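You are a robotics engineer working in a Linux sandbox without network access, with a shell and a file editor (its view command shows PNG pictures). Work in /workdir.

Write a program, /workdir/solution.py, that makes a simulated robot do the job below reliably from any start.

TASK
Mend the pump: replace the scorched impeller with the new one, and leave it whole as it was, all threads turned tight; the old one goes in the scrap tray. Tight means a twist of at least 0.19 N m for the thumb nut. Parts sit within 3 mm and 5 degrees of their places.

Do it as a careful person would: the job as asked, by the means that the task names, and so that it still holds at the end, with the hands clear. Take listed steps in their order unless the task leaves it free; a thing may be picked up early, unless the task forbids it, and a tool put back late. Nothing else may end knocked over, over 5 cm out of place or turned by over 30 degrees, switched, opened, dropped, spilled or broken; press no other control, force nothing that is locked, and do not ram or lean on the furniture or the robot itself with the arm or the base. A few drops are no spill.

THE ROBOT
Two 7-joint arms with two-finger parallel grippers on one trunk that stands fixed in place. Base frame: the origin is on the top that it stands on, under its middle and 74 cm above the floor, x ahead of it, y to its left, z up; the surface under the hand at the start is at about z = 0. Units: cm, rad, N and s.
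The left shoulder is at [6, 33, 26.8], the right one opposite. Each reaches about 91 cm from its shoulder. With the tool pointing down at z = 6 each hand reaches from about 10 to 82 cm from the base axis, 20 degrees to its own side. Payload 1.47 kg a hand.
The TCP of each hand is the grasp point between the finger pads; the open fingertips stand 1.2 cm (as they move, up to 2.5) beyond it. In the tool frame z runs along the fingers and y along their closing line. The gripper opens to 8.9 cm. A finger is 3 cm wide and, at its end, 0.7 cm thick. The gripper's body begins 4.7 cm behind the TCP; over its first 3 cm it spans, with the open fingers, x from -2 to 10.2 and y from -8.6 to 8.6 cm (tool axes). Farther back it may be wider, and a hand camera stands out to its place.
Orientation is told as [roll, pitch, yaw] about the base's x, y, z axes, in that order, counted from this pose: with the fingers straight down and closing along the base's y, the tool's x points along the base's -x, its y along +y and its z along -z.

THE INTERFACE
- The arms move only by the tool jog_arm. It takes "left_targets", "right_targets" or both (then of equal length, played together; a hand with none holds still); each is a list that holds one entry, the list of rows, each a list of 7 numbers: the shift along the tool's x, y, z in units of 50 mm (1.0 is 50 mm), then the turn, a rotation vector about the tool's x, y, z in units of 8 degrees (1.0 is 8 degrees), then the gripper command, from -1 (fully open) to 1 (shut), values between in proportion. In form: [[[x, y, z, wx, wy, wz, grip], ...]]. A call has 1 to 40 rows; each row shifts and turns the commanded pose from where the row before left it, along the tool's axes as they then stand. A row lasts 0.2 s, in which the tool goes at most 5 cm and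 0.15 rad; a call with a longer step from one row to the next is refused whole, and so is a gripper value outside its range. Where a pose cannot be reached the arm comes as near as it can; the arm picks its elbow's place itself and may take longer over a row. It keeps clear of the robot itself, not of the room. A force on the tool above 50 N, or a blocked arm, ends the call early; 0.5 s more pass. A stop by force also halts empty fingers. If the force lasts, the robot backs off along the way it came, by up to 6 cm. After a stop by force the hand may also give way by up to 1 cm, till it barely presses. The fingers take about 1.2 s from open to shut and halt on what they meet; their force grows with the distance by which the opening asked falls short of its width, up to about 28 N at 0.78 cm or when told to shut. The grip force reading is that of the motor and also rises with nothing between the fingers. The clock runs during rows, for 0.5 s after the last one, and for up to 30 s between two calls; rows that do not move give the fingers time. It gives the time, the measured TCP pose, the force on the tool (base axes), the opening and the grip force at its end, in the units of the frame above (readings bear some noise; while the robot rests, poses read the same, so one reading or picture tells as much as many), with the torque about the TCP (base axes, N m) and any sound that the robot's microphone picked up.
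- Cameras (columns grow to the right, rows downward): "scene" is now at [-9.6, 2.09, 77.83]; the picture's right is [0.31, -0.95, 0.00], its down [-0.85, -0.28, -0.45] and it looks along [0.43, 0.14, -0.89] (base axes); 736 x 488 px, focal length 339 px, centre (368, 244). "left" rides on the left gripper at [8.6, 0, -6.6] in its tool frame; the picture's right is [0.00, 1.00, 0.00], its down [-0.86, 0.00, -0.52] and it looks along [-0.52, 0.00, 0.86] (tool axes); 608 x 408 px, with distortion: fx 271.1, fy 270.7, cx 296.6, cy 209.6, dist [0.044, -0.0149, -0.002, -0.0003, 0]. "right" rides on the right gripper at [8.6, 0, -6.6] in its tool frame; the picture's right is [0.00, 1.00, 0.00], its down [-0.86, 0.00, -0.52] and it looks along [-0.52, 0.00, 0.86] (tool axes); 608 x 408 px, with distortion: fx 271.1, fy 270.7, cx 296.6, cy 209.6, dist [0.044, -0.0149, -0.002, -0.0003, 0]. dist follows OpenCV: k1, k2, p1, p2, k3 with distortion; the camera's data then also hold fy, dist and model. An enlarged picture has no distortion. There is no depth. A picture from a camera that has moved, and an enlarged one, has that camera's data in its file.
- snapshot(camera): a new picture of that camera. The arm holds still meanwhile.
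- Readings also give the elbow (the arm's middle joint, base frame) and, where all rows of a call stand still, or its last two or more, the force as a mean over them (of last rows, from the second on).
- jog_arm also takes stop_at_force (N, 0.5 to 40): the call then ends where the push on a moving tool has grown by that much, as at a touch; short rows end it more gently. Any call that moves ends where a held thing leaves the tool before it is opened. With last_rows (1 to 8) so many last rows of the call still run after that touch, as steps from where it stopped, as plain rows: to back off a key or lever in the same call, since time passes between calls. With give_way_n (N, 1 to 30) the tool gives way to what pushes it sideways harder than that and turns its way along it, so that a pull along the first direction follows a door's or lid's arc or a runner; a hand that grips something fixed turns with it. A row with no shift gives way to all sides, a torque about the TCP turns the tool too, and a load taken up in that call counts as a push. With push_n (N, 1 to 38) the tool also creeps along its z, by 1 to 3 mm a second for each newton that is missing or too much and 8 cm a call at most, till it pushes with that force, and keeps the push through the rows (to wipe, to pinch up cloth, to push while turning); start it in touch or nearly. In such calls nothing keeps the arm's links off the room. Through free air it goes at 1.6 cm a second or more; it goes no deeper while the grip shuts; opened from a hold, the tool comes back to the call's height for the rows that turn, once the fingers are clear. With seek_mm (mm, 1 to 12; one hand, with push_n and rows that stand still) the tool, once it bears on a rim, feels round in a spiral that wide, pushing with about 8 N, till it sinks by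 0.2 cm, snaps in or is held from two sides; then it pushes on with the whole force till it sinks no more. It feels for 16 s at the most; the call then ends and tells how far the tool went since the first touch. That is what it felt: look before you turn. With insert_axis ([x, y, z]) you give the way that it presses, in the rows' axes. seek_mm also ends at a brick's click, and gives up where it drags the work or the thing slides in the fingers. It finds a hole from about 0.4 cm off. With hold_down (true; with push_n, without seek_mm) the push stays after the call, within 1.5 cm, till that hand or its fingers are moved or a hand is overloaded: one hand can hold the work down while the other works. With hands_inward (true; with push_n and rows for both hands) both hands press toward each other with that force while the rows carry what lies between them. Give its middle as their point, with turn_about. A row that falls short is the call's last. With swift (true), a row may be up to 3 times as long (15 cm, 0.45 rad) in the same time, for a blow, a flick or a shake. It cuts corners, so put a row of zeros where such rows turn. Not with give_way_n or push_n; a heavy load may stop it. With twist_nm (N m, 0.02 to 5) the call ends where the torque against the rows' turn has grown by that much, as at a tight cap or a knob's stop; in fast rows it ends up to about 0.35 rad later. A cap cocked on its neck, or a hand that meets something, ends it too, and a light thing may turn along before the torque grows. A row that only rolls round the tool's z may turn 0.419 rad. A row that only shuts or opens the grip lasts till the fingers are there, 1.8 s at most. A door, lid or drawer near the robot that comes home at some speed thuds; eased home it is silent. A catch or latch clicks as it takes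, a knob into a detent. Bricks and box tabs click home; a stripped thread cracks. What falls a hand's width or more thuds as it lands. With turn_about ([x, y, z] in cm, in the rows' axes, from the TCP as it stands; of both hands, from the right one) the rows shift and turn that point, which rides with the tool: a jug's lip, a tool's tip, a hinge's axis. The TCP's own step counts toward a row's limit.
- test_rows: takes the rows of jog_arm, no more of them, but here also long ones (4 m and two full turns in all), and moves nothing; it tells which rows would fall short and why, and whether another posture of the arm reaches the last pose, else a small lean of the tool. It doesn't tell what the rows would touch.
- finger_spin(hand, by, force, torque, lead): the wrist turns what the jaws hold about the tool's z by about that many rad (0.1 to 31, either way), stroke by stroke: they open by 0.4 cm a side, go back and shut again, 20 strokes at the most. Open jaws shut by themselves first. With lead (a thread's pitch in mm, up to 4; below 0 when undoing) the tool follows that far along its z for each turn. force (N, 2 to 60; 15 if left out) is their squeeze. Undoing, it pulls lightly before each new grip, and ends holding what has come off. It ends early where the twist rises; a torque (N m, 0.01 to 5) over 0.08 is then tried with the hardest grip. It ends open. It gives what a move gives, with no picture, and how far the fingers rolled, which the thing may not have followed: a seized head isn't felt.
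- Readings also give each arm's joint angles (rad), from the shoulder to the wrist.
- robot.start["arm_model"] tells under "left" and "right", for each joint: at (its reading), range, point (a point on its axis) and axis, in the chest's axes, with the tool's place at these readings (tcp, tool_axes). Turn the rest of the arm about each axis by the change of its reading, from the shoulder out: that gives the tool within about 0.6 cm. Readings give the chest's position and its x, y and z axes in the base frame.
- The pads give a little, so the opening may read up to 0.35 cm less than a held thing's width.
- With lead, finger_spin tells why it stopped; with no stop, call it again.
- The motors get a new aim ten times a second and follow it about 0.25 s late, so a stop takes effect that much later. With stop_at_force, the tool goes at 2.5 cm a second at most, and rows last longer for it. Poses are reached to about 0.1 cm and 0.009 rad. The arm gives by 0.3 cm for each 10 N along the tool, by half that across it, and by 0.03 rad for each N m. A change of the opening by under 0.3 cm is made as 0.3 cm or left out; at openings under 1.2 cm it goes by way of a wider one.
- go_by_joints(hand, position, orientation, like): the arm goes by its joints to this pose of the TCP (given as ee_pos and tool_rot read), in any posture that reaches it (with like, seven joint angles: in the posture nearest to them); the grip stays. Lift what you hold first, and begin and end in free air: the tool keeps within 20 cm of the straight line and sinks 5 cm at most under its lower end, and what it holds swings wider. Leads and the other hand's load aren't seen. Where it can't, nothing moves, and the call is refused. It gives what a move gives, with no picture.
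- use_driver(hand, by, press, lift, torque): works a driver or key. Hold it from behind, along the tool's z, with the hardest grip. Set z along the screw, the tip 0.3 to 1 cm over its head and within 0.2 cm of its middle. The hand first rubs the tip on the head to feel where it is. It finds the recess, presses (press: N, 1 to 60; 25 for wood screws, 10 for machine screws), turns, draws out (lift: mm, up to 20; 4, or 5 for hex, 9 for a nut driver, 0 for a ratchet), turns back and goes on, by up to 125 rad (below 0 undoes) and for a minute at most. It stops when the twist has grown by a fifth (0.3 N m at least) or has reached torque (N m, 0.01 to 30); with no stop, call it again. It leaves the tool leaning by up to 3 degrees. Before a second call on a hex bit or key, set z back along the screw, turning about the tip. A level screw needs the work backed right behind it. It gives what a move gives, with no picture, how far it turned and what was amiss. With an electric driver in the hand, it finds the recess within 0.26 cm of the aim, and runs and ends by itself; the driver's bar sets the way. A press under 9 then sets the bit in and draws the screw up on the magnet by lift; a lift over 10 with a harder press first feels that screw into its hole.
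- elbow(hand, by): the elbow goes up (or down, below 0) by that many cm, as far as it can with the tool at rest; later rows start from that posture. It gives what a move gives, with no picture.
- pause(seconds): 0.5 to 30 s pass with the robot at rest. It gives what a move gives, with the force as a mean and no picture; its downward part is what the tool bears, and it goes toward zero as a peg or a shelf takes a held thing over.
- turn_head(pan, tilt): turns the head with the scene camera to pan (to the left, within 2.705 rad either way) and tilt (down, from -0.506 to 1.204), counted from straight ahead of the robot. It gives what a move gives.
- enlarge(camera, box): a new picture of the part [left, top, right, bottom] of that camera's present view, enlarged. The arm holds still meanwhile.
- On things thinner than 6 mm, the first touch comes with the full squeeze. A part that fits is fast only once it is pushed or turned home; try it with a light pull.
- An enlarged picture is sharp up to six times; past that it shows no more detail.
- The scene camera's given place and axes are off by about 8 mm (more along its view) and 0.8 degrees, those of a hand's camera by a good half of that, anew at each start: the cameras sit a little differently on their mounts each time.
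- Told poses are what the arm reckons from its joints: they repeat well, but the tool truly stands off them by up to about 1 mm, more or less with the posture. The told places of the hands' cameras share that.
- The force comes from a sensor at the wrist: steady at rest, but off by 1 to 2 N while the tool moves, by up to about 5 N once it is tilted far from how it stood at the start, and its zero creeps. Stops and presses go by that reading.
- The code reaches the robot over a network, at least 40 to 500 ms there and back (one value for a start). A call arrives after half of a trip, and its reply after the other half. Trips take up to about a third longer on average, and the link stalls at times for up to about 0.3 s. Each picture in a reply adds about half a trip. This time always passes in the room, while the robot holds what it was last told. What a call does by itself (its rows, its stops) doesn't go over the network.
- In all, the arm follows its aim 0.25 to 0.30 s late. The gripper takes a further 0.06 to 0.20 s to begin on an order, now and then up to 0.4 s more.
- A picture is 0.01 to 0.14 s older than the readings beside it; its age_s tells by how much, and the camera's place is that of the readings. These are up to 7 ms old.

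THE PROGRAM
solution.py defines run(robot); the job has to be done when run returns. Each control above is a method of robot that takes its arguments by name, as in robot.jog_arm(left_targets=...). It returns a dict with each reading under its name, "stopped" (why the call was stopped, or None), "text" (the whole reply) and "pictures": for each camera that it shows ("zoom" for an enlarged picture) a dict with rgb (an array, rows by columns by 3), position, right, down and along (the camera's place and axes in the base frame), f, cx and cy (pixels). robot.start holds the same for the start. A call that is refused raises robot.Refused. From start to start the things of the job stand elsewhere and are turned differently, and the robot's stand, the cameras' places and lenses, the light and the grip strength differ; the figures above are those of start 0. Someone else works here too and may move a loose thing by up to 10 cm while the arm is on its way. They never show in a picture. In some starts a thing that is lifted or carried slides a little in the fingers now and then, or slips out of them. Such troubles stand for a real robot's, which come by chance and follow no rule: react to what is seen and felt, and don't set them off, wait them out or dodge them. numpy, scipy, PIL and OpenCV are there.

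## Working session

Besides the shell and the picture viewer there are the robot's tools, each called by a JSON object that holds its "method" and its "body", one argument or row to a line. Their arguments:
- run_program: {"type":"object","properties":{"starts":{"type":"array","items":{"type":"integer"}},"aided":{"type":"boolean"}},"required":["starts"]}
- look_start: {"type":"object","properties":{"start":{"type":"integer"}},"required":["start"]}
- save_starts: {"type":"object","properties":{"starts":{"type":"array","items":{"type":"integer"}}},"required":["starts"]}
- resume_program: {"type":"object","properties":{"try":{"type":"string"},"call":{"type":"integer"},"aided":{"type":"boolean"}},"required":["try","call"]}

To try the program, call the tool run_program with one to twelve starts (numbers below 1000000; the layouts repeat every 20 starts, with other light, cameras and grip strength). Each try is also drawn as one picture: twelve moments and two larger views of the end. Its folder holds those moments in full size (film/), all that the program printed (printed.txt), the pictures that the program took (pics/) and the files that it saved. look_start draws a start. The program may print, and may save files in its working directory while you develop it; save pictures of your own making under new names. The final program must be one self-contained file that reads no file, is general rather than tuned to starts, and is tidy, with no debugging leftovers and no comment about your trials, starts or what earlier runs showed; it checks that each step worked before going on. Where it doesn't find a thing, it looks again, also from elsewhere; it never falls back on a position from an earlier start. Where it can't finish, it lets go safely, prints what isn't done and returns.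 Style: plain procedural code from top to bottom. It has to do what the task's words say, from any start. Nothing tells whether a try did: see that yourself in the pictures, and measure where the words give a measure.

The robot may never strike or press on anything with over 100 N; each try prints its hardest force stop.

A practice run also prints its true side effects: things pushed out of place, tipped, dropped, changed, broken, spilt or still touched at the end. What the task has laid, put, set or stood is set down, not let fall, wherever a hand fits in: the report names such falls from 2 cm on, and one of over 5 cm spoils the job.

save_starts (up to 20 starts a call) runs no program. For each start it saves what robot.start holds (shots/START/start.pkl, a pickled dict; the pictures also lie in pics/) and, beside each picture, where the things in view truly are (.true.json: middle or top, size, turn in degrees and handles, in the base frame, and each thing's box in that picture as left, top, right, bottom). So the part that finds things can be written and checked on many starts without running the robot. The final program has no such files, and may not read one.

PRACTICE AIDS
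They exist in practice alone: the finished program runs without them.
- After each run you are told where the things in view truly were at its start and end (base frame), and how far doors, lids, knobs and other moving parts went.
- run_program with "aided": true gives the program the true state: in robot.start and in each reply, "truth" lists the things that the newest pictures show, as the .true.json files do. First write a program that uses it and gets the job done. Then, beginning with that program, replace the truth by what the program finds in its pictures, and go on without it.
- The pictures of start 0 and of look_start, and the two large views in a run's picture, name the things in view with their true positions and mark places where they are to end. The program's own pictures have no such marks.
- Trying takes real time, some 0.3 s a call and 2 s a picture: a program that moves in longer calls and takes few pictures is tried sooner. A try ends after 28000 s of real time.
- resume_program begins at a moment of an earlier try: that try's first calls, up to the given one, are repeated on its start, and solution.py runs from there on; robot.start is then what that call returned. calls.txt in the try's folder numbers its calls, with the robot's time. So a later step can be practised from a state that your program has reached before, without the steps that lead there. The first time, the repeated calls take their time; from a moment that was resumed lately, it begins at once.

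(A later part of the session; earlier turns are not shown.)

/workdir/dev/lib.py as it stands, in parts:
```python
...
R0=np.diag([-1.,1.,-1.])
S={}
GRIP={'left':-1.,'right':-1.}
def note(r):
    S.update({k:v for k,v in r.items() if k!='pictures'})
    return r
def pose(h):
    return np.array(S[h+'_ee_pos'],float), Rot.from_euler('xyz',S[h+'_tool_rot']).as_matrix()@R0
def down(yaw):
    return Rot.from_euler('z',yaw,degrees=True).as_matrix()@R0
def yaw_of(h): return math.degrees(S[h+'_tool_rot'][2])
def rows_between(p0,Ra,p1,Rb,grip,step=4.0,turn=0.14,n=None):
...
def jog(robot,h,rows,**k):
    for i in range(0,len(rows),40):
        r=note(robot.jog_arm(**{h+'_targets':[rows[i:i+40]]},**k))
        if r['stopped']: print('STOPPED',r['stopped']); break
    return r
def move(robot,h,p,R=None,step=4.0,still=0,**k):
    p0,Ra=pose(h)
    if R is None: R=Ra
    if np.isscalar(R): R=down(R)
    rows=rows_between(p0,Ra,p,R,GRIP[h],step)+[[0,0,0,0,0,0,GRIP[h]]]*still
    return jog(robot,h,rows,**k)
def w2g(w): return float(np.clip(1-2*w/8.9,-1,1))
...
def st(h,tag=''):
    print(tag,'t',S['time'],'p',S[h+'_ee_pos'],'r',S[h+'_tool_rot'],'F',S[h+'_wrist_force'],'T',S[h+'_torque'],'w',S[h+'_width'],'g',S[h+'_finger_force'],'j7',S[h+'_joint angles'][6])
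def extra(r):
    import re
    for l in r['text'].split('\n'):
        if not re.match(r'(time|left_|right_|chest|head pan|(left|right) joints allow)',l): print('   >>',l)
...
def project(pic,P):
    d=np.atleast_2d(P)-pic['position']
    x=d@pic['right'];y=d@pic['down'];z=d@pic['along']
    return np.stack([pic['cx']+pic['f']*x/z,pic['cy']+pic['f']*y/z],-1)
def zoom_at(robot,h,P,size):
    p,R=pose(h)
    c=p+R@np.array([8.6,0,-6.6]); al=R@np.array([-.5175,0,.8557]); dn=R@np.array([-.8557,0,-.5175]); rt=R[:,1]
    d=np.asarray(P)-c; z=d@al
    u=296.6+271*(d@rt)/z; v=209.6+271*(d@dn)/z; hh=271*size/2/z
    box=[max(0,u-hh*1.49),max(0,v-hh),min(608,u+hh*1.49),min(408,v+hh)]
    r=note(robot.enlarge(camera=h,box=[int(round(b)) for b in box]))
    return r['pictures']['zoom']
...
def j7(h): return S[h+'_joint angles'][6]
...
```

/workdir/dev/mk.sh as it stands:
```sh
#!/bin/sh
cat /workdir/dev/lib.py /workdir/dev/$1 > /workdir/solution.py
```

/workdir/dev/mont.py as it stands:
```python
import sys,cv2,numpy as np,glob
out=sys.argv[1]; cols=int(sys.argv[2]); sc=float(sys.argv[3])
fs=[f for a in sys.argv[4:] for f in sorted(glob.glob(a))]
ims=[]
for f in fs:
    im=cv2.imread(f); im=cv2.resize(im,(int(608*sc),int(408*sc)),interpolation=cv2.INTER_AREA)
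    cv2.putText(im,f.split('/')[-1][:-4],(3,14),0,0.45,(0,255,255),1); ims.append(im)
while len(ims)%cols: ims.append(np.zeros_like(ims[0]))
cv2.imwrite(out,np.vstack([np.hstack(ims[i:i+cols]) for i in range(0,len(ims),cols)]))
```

View /tmp/a.png

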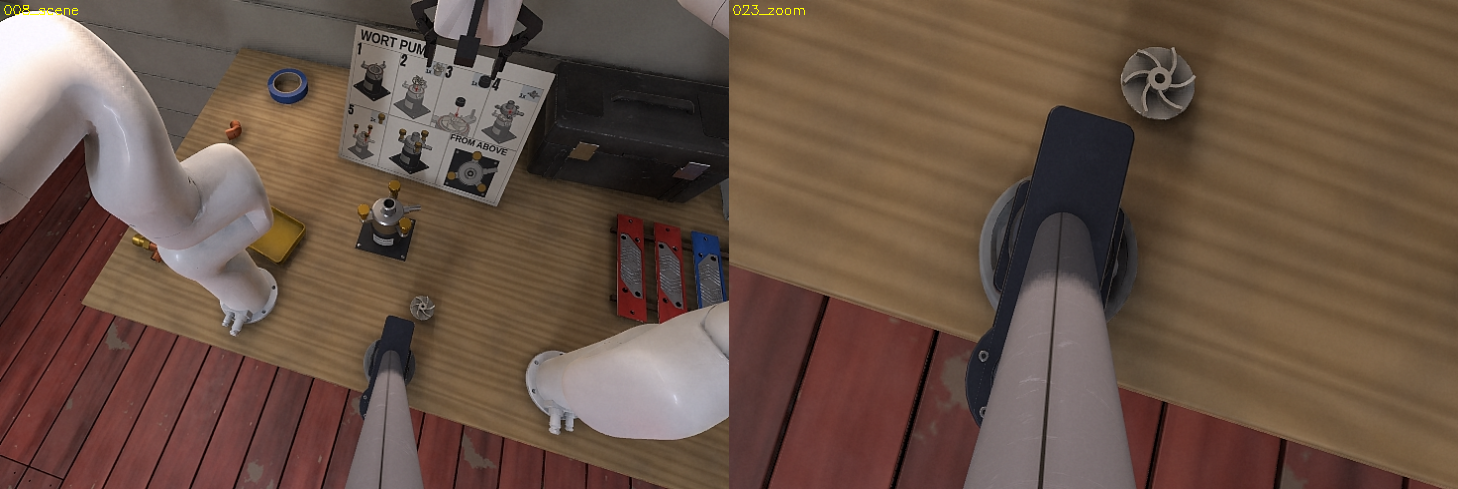

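```bash
cd /workdir/dev; cat >> lib.py <<'E'
def fk(robot,h,q):
    m=robot.start['arm_model'][h]; R=np.eye(3); t=np.zeros(3)
    for a,p,d in zip(m['axis'],m['point'],np.array(q)-m['at']):
        Q=Rot.from_rotvec(np.array(a)/np.linalg.norm(a)*d).as_matrix(); p=np.array(p)
        t=t+R@(p-Q@p); R=R@Q
    return R@np.array(m['tcp'])+t+robot.start['chest position'], R@np.array(m['tool_axes']).T
def rpy(R): return [float(v) for v in Rot.from_matrix(R@R0).as_euler('xyz')]
def way_rows(h,way,g=None):
    p,R=pose(h); rows=[]; y0=yaw_of(h)
    for q,yaw in way:
        n=max(1,int(abs(yaw-y0)/80)+1)
        p0=p.copy()
        for i in range(1,n+1):
            q1=p0+(np.array(q)-p0)*i/n; R1=down(y0+(yaw-y0)*i/n); rows+=rows_between(p,R,q1,R1,GRIP[h] if g is None else g,n=1); p,R=q1,R1
        y0=yaw
    return rows
def short(robot,h,rows):
    r=robot.test_rows(**{h+'_targets':[rows]})
    return r.get(h+' hand would fall short','ok')
E
cat > e11.py <<'E'
def run(robot):
    import re
    note(robot.start)
    GRIP['right']=w2g(3.5)
    move(robot,'right',[33,10,20],-130)
    for j1 in (-1.0,-1.57,-2.0,-2.3,-2.6,-2.9):
        q=[j1,0.1,0,1.5,0,1.5,0]
        best=None
        q=[j1,0.0,-1.57-j1,1.45,0,1.65,1.6]
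        p,R=fk(robot,'left',q); print('j1',j1,np.round(p,1),np.round(rpy(R),2))
        try: r=note(robot.go_by_joints(hand='left',position=[float(v) for v in p],orientation=rpy(R),like=q)); extra(r); print(S['left_joint angles'],S['left_elbow'],S['time'])
        except robot.Refused as e: print('refused',e); continue
        note(robot.snapshot(camera='scene'))
        print('  nut2',short(robot,'right',way_rows('right',[([21.3,27.7,14.3],-180)]+[([21.3,27.7,14.3],-180+15*k) for k in range(1,15)]))[:100])
        print('  nut2',short(robot,'right',way_rows('right',[([21.3,27.7,14.3],-180)]+[([21.3,27.7,14.3],-180-15*k) for k in range(1,8)]))[:100])
        print('  imp',short(robot,'right',way_rows('right',[([20.4,34,18],-180),([20.4,34,4.7],-180)],w2g(6)))[:100])
        print('  probe',short(robot,'right',way_rows('right',[([26,28,14.3],-190),([12,31.5,14.3],-190)]))[:100])
    for y in range(30,-290,-30):
        print(y,short(robot,'right',way_rows('right',[([25,12,18],y),([3.3,10.2,18],y),([3.3,10.2,4.7],y)],w2g(6)))[:130])
E
./mk.sh e11.py
```

```text
(no output)
```

{"method": "run_program", "body": {
  "starts": [3]
}}

```text
start 3: the program ran to its end; ended at 19 s after 48 calls; force stops 0; side effects: none; picture: runs/013_start3/film.png
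truly, at the start (base frame, cm): new impeller middle [12.8, -3.8, 1.8], turned -109.0 degrees; thrust bush middle [28.5, 8.0, 10.8], turned -90.0 degrees; pump cover middle [29.6, 7.5, 11.4], turned -90.0 degrees; thumb nut middle [33.7, 8.0, 11.3], turned -90.0 degrees; thumb nut middle [26.3, 12.7, 11.3], turned -90.0 degrees; thumb nut middle [25.5, 3.7, 11.3], turned -90.0 degrees; scorched impeller middle [28.5, 8.0, 8.4], turned -90.0 degrees; pump leaflet middle [54.4, 4.0, 13.3], turned -95.0 degrees; copper elbow middle [46.5, 55.0, 1.4], turned 130.0 degrees; scrap tray middle [20.8, 33.6, 1.3], turned -105.0 degrees; masking tape middle [66.0, 47.0, 1.3], turned -65.0 degrees
truly, at the end (base frame, cm): new impeller middle [12.8, -3.8, 1.8], turned -109.0 degrees; pump cover middle [29.6, 7.5, 11.4], turned -90.0 degrees; thumb nut middle [33.7, 8.0, 11.3], turned -90.0 degrees; thumb nut middle [26.3, 12.7, 11.3], turned -90.0 degrees; thumb nut middle [25.5, 3.7, 11.3], turned -90.0 degrees; scrap top [20.8, 33.6, 0.4], turned -105.0 degrees; pump leaflet middle [54.4, 4.0, 13.3], turned -95.0 degrees; scrap tray middle [20.8, 33.6, 1.3], turned -105.0 degrees
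he arm would meet the other arm; short by 12.9 cm and 0.0 rad; no clear posture reach
j1 -2.0 [ 6.  79.9 43.6] [ 0.04 -0.    0.03]
[-1.134, 0.003, -0.435, 1.445, -0.002, 1.655, 1.6] [6.09, 38.3, 56.1] 9.9
  nut2 row 1, 2, 3, 4, 5, 6, 7, 8, 9, 10, 11, 12, 13, 14, 15 (row 1: the arm would meet the other arm; shor
  nut2 row 1, 2, 3, 4, 5, 6, 7, 8 (row 1: the arm would meet the other arm; short by 3.8 cm and 0.157 rad; 
  imp row 1, 2 (row 1: the arm would meet the other arm; short by 8.6 cm and 0.279 rad; no clear posture r
  probe row 2 (row 2: the arm would meet the other arm; short by 12.9 cm and 0.0 rad; no clear posture reach
j1 -2.3 [ 6.  79.9 43.6] [ 0.04 -0.    0.03]
[-1.134, 0.003, -0.435, 1.445, -0.002, 1.655, 1.6] [6.09, 38.3, 56.1] 12.3
  nut2 row 1, 2, 3, 4, 5, 6, 7, 8, 9, 10, 11, 12, 13, 14, 15 (row 1: the arm would meet the other arm; shor
  nut2 row 1, 2, 3, 4, 5, 6, 7, 8 (row 1: the arm would meet the other arm; short by 3.8 cm and 0.157 rad; 
  imp row 1, 2 (row 1: the arm would meet the other arm; short by 8.6 cm and 0.279 rad; no clear posture r
  probe row 2 (row 2: the arm would meet the other arm; short by 12.9 cm and 0.0 rad; no clear posture reach
j1 -2.6 [ 6.  79.9 43.6] [ 0.04 -0.    0.03]
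[-1.134, 0.003, -0.435, 1.445, -0.002, 1.655, 1.6] [6.09, 38.3, 56.1] 15.0
  nut2 row 1, 2, 3, 4, 5, 6, 7, 8, 9, 10, 11, 12, 13, 14, 15 (row 1: the arm would meet the other arm; shor
  nut2 row 1, 2, 3, 4, 5, 6, 7, 8 (row 1: the arm would meet the other arm; short by 3.8 cm and 0.157 rad; 
  imp row 1, 2 (row 1: the arm would meet the other arm; short by 8.6 cm and 0.279 rad; no clear posture r
  probe row 2 (row 2: the arm would meet the other arm; short by 12.9 cm and 0.0 rad; no clear posture reach
j1 -2.9 [ 6.  79.9 43.6] [ 0.04 -0.    0.03]
[-1.134, 0.003, -0.435, 1.445, -0.002, 1.655, 1.6] [6.09, 38.3, 56.1] 18.0
  nut2 row 1, 2, 3, 4, 5, 6, 7, 8, 9, 10, 11, 12, 13, 14, 15 (row 1: the arm would meet the other arm; shor
  nut2 row 1, 2, 3, 4, 5, 6, 7, 8 (row 1: the arm would meet the other arm; short by 3.8 cm and 0.157 rad; 
  imp row 1, 2 (row 1: the arm would meet the other arm; short by 8.6 cm and 0.279 rad; no clear posture r
  probe row 2 (row 2: the arm would meet the other arm; short by 12.9 cm and 0.0 rad; no clear posture reach
30 ok
0 ok
-30 ok
-60 ok
-90 ok
-120 ok
-150 ok
-180 ok
-210 ok
-240 ok
-270 row 4 (row 4: the arm would meet the robot's body; short by 1.8 cm and 0.0 rad; another posture of the arm reaches the last pose)
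```

```bash
cd /workdir; cat runs/013_start3/printed.txt | head -32; python3 dev/mont.py /tmp/a.png 3 0.8 'runs/013_start3/pics/0[0-9][1-9]_*.png' 'runs/013_start3/pics/0[1-9]0_*.png'
```

```text
j1 -1.0 [ 6.  79.9 43.6] [ 0.04 -0.    0.03]
[-1.136, 0.007, -0.436, 1.442, 0.0, 1.656, 1.597] [6.09, 38.4, 56.11] 6.2
  nut2 row 1, 2, 3, 4, 5, 6, 7, 8, 9, 10, 11, 12, 13, 14, 15 (row 1: the arm would meet the other arm; shor
  nut2 row 1, 2, 3, 4, 5, 6, 7, 8 (row 1: the arm would meet the other arm; short by 3.7 cm and 0.14 rad; n
  imp row 1, 2 (row 1: the arm would meet the other arm; short by 8.6 cm and 0.279 rad; no clear posture r
  probe row 2 (row 2: the arm would meet the other arm; short by 12.9 cm and 0.0 rad; no clear posture reach
j1 -1.57 [ 6.  79.9 43.6] [ 0.04 -0.    0.03]
[-1.134, 0.003, -0.435, 1.445, -0.002, 1.655, 1.6] [6.09, 38.3, 56.1] 7.8
  nut2 row 1, 2, 3, 4, 5, 6, 7, 8, 9, 10, 11, 12, 13, 14, 15 (row 1: the arm would meet the other arm; shor
  nut2 row 1, 2, 3, 4, 5, 6, 7, 8 (row 1: the arm would meet the other arm; short by 3.8 cm and 0.157 rad; 
  imp row 1, 2 (row 1: the arm would meet the other arm; short by 8.6 cm and 0.279 rad; no clear posture r
  probe row 2 (row 2: the arm would meet the other arm; short by 12.9 cm and 0.0 rad; no clear posture reach
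j1 -2.0 [ 6.  79.9 43.6] [ 0.04 -0.    0.03]
[-1.134, 0.003, -0.435, 1.445, -0.002, 1.655, 1.6] [6.09, 38.3, 56.1] 9.9
  nut2 row 1, 2, 3, 4, 5, 6, 7, 8, 9, 10, 11, 12, 13, 14, 15 (row 1: the arm would meet the other arm; shor
  nut2 row 1, 2, 3, 4, 5, 6, 7, 8 (row 1: the arm would meet the other arm; short by 3.8 cm and 0.157 rad; 
  imp row 1, 2 (row 1: the arm would meet the other arm; short by 8.6 cm and 0.279 rad; no clear posture r
  probe row 2 (row 2: the arm would meet the other arm; short by 12.9 cm and 0.0 rad; no clear posture reach
j1 -2.3 [ 6.  79.9 43.6] [ 0.04 -0.    0.03]
[-1.134, 0.003, -0.435, 1.445, -0.002, 1.655, 1.6] [6.09, 38.3, 56.1] 12.3
  nut2 row 1, 2, 3, 4, 5, 6, 7, 8, 9, 10, 11, 12, 13, 14, 15 (row 1: the arm would meet the other arm; shor
  nut2 row 1, 2, 3, 4, 5, 6, 7, 8 (row 1: the arm would meet the other arm; short by 3.8 cm and 0.157 rad; 
  imp row 1, 2 (row 1: the arm would meet the other arm; short by 8.6 cm and 0.279 rad; no clear posture r
  probe row 2 (row 2: the arm would meet the other arm; short by 12.9 cm and 0.0 rad; no clear posture reach
j1 -2.6 [ 6.  79.9 43.6] [ 0.04 -0.    0.03]
[-1.134, 0.003, -0.435, 1.445, -0.002, 1.655, 1.6] [6.09, 38.3, 56.1] 15.0
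  nut2 row 1, 2, 3, 4, 5, 6, 7, 8, 9, 10, 11, 12, 13, 14, 15 (row 1: the arm would meet the other arm; shor
  nut2 row 1, 2, 3, 4, 5, 6, 7, 8 (row 1: the arm would meet the other arm; short by 3.8 cm and 0.157 rad; 
  imp row 1, 2 (row 1: the arm would meet the other arm; short by 8.6 cm and 0.279 rad; no clear posture r
  probe row 2 (row 2: the arm would meet the other arm; short by 12.9 cm and 0.0 rad; no clear posture reach
j1 -2.9 [ 6.  79.9 43.6] [ 0.04 -0.    0.03]
[-1.134, 0.003, -0.435, 1.445, -0.002, 1.655, 1.6] [6.09, 38.3, 56.1] 18.0
```

View /tmp/a.png

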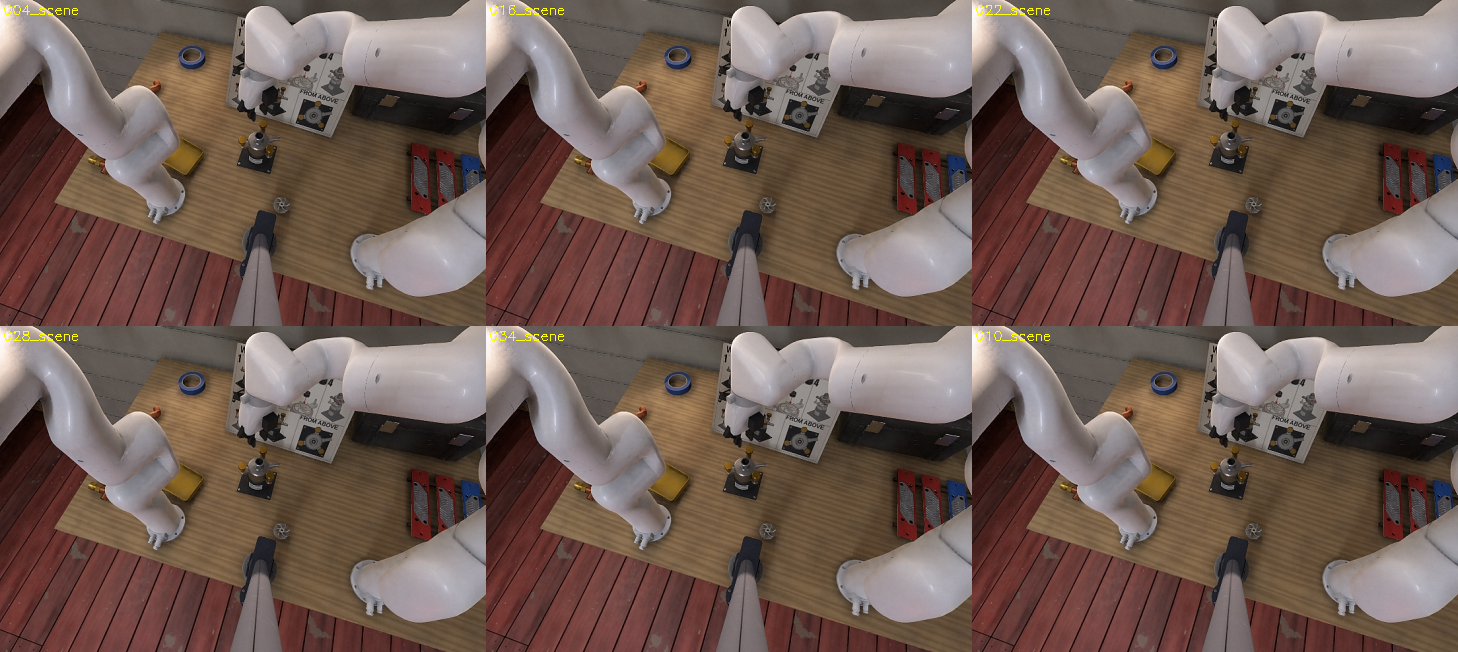

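```bash
cd /workdir/dev; cat > e11.py <<'E'
def run(robot):
    import re
    note(robot.start)
    GRIP['right']=w2g(3.5)
    move(robot,'right',[33,10,20],-130)
    def sm(s): return re.sub(r'\(row \d+: the arm would meet','(',s.replace(', ',','))[:90]
    for az in (60,90,110,130,145,160,172):
        a=math.radians(az)
        r=move(robot,'left',[6+52*math.cos(a),33+52*math.sin(a),42],az-70)
        print('az',az,S['left_joint angles'],S['left_elbow'],S['time'])
        if az>100: note(robot.snapshot(camera='scene'))
        print('  nut2',sm(short(robot,'right',way_rows('right',[([21.3,27.7,14.3],-180)]+[([21.3,27.7,14.3],-180+15*k) for k in range(1,15)]))))
        print('  nut2',sm(short(robot,'right',way_rows('right',[([21.3,27.7,14.3],-180)]+[([21.3,27.7,14.3],-180-15*k) for k in range(1,8)]))))
        print('  imp',sm(short(robot,'right',way_rows('right',[([20.4,34,18],-180),([20.4,34,4.7],-180)],w2g(6)))))
        print('  probe',sm(short(robot,'right',way_rows('right',[([26,28,14.3],-190),([12,31.5,14.3],-190)]))))
E
./mk.sh e11.py
```

```text
(no output)
```

{"method": "run_program", "body": {
  "starts": [3]
}}

```text
start 3: the program ran to its end; ended at 19 s after 41 calls; force stops 0; side effects: none; picture: runs/014_start3/film.png
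truly, at the start (base frame, cm): new impeller middle [12.8, -3.8, 1.8], turned -109.0 degrees; thrust bush middle [28.5, 8.0, 10.8], turned -90.0 degrees; pump cover middle [29.6, 7.5, 11.4], turned -90.0 degrees; thumb nut middle [33.7, 8.0, 11.3], turned -90.0 degrees; thumb nut middle [26.3, 12.7, 11.3], turned -90.0 degrees; thumb nut middle [25.5, 3.7, 11.3], turned -90.0 degrees; scorched impeller middle [28.5, 8.0, 8.4], turned -90.0 degrees; pump leaflet middle [54.4, 4.0, 13.3], turned -95.0 degrees; copper elbow middle [46.5, 55.0, 1.4], turned 130.0 degrees; scrap tray middle [20.8, 33.6, 1.3], turned -105.0 degrees; masking tape middle [66.0, 47.0, 1.3], turned -65.0 degrees
truly, at the end (base frame, cm): new impeller middle [12.8, -3.8, 1.8], turned -109.0 degrees; pump cover middle [29.6, 7.5, 11.4], turned -90.0 degrees; thumb nut middle [33.7, 8.0, 11.3], turned -90.0 degrees; thumb nut middle [26.3, 12.7, 11.3], turned -90.0 degrees; thumb nut middle [25.5, 3.7, 11.3], turned -90.0 degrees; scrap top [20.8, 33.6, 0.4], turned -105.0 degrees; pump leaflet middle [54.4, 4.0, 13.3], turned -95.0 degrees; scrap tray middle [20.8, 33.6, 1.3], turned -105.0 degrees
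; no
  nut2 row 1,2,3,4,5,6,7,8 ( the other arm; short by 3.1 cm and 0.122 rad; no clear posture reach
  imp row 1,2 ( the other arm; short by 7.9 cm and 0.244 rad; no clear posture reaches the last 
  probe row 2 ( the other arm; short by 13.2 cm and 0.0 rad; no clear posture reaches the last pos
az 110 [-1.539, 0.243, -0.478, 1.21, 0.112, 1.717, 1.852] [3.88, 44.6, 54.09] 10.7
  nut2 row 1,2,3,4,5,6,7,8,9,10,11,12,13,14,15 ( the other arm; short by 1.8 cm and 0.07 rad; no 
  nut2 row 1,2,3,4,5,6,7,8 ( the other arm; short by 1.8 cm and 0.07 rad; no clear posture reache
  imp row 1,2 ( the other arm; short by 6.9 cm and 0.209 rad; no clear posture reaches the last 
  probe row 2 ( the other arm; short by 13.2 cm and 0.0 rad; no clear posture reaches the last pos
az 130 [-1.756, 0.269, -0.663, 1.197, 0.166, 1.728, 1.812] [0.61, 43.99, 53.89] 12.7
  nut2 row 2,3,4,5,6,7,8,9,10,11,12,13,14,15 ( the other arm; short by 0.0 cm and 0.157 rad; no c
  nut2 row 2,3,4,5,6,7,8 ( the other arm; short by 0.0 cm and 0.279 rad; no clear posture reaches
  imp row 1,2 ( the other arm; short by 5.4 cm and 0.175 rad; no clear posture reaches the last 
  probe row 2 ( the other arm; short by 12.2 cm and 0.0 rad; no clear posture reaches the last pos
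az 145 [-1.918, 0.284, -0.791, 1.213, 0.197, 1.721, 1.791] [-1.51, 42.8, 53.91] 14.8
  nut2 row 8,9,10,11,12,13,14,15 ( the other arm; short by 0.0 cm and 0.122 rad; another posture 
  nut2 row 3,4,5,6,7,8 ( the other arm; short by 0.0 cm and 0.052 rad; another posture of the arm
  imp row 1,2 ( the other arm; short by 4.1 cm and 0.14 rad; no clear posture reaches the last p
  probe row 2 ( the other arm; short by 10.5 cm and 0.0 rad; no clear posture reaches the last pos
az 160 [-2.11, 0.316, -0.909, 1.203, 0.255, 1.737, 1.759] [-3.8, 41.29, 53.7] 16.6
  nut2 row 9,10,11,12,13,14,15 ( the other arm; short by 0.0 cm and 0.279 rad; another posture of
  nut2 ok
  imp row 1,2 ( the other arm; short by 2.7 cm and 0.087 rad; no clear posture reaches the last 
  probe row 2 ( the other arm; short by 8.4 cm and 0.0 rad; no clear posture reaches the last pose
az 172 [-2.3, 0.33, -0.948, 1.199, 0.274, 1.742, 1.747] [-5.4, 39.4, 53.49] 18.2
  nut2 row 9,10,11,12,13,14,15 ( the other arm; short by 0.0 cm and 0.14 rad; another posture of 
  nut2 ok
  imp row 1,2 ( the other arm; short by 1.4 cm and 0.052 rad; another posture of the arm reaches
  probe row 2 ( the other arm; short by 7.8 cm and 0.0 rad; no clear posture reaches the last pose
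```

```bash
cd /workdir; cat runs/014_start3/printed.txt | head -12; python3 dev/mont.py /tmp/a.png 3 0.7 'runs/014_start3/pics/0[0-9][1-9]_*.png' 'runs/014_start3/pics/0[1-9]0_*.png'
```

```text
az 60 [-0.969, 0.222, -0.098, 1.21, 0.023, 1.712, 1.908] [12.09, 42.8, 54.21] 6.6
  nut2 row 1,2,3,4,5,6,7,8,9,10,11,12,13,14,15 ( the other arm; short by 4.0 cm and 0.157 rad; no
  nut2 row 1,2,3,4,5,6,7,8 ( the other arm; short by 4.0 cm and 0.157 rad; no clear posture reach
  imp row 1,2 ( the other arm; short by 8.6 cm and 0.279 rad; no clear posture reaches the last 
  probe row 2 ( the other arm; short by 12.5 cm and 0.0 rad; no clear posture reaches the last pos
az 90 [-1.262, 0.237, -0.391, 1.204, 0.094, 1.714, 1.859] [7.6, 44.71, 54.1] 8.8
  nut2 row 1,2,3,4,5,6,7,8,9,10,11,12,13,14,15 ( the other arm; short by 3.1 cm and 0.122 rad; no
  nut2 row 1,2,3,4,5,6,7,8 ( the other arm; short by 3.1 cm and 0.122 rad; no clear posture reach
  imp row 1,2 ( the other arm; short by 7.9 cm and 0.244 rad; no clear posture reaches the last 
  probe row 2 ( the other arm; short by 13.2 cm and 0.0 rad; no clear posture reaches the last pos
az 110 [-1.539, 0.243, -0.478, 1.21, 0.112, 1.717, 1.852] [3.88, 44.6, 54.09] 10.7
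  nut2 row 1,2,3,4,5,6,7,8,9,10,11,12,13,14,15 ( the other arm; short by 1.8 cm and 0.07 rad; no 
```

View /tmp/a.png

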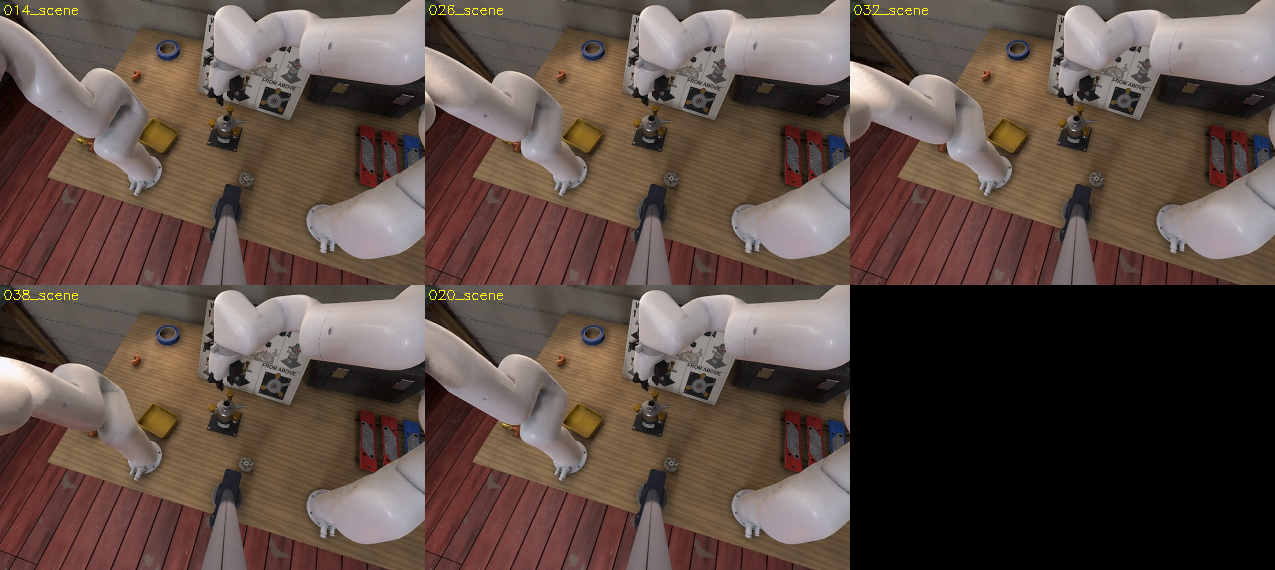

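```bash
cd /workdir/dev; cat > e12.py <<'E'
def canon(h):
    p,R=pose(h); s=1 if h=='left' else -1
    az=math.degrees(math.atan2(p[1]-33*s,p[0]-6)); g=az-180+s*math.degrees(j7(h))
    y=yaw_of(h); return y+360*round((g-y)/360)
def path(robot,h,way):
    p,R=pose(h); y0=canon(h); rows=[]
    for q,yaw in way:
        n=max(1,int(abs(yaw-y0)/80)+1); p0=p.copy()
        for i in range(1,n+1):
            q1=p0+(np.array(q)-p0)*i/n; R1=down(y0+(yaw-y0)*i/n); rows+=rows_between(p,R,q1,R1,GRIP[h]); p,R=q1,R1
        y0=yaw
    return jog(robot,h,rows)
def run(robot):
    note(robot.start)
    T={t['name']:t.get('centre') for t in S['truth']}
    C=np.array([round(T['pump cover'][0]-1.1,1),round(T['pump cover'][1]+0.45,1),0]); I=np.array(T['new impeller'])*[1,1,0]
    p,R=pose('left'); az=math.degrees(math.atan2(p[1]-33,p[0]-6)); rel=canon('left')-az
    way=[([p[0],p[1],42],canon('left'))]
    for a in np.arange(az+25,160,25): way.append(([6+42*math.cos(math.radians(a)),33+42*math.sin(math.radians(a)),42],a+np.clip(rel,-300,-60)))
    way.append(([6-54,33+2,42],178+np.clip(rel,-300,-60)))
    path(robot,'left',way); st('left'); print(S['left_joint angles'])
    note(robot.snapshot(camera='scene'))
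    pic=robot.start['pictures']['scene']
    uv=project(pic,np.array([[0,-20,0],[45,-20,0],[45,55,0],[5,55,0]]))
    note(robot.enlarge(camera='scene',box=[int(v) for v in [*np.maximum(uv.min(0),0),*np.minimum(uv.max(0),[736,488])]]))
    h='right'; GRIP[h]=-1
    path(robot,h,[(C+[0,0,33],-90)]); note(robot.snapshot(camera=h))
    for d,y,s in (([0,0,27],-90,20),([0,-6.5,20],-90,14),([5,0,19],-90,14),([0,0,18.5],-170,14),([0,0,18.5],-255,14)):
        path(robot,h,[(C+d,y)]); zoom_at(robot,h,C+[0,0,12],s); st(h)
    if I[1]<25:
        path(robot,h,[(C+[0,0,20],-180),(I+[0,0,20],-180)]); zoom_at(robot,h,I+[0,0,2],22)
    if abs(C[1]-3)<1:
        for pan in (1.5,2.7):
            note(robot.turn_head(pan=pan,tilt=0.6)); note(robot.snapshot(camera='scene'))
E
./mk.sh e12.py
```

```text
(no output)
```

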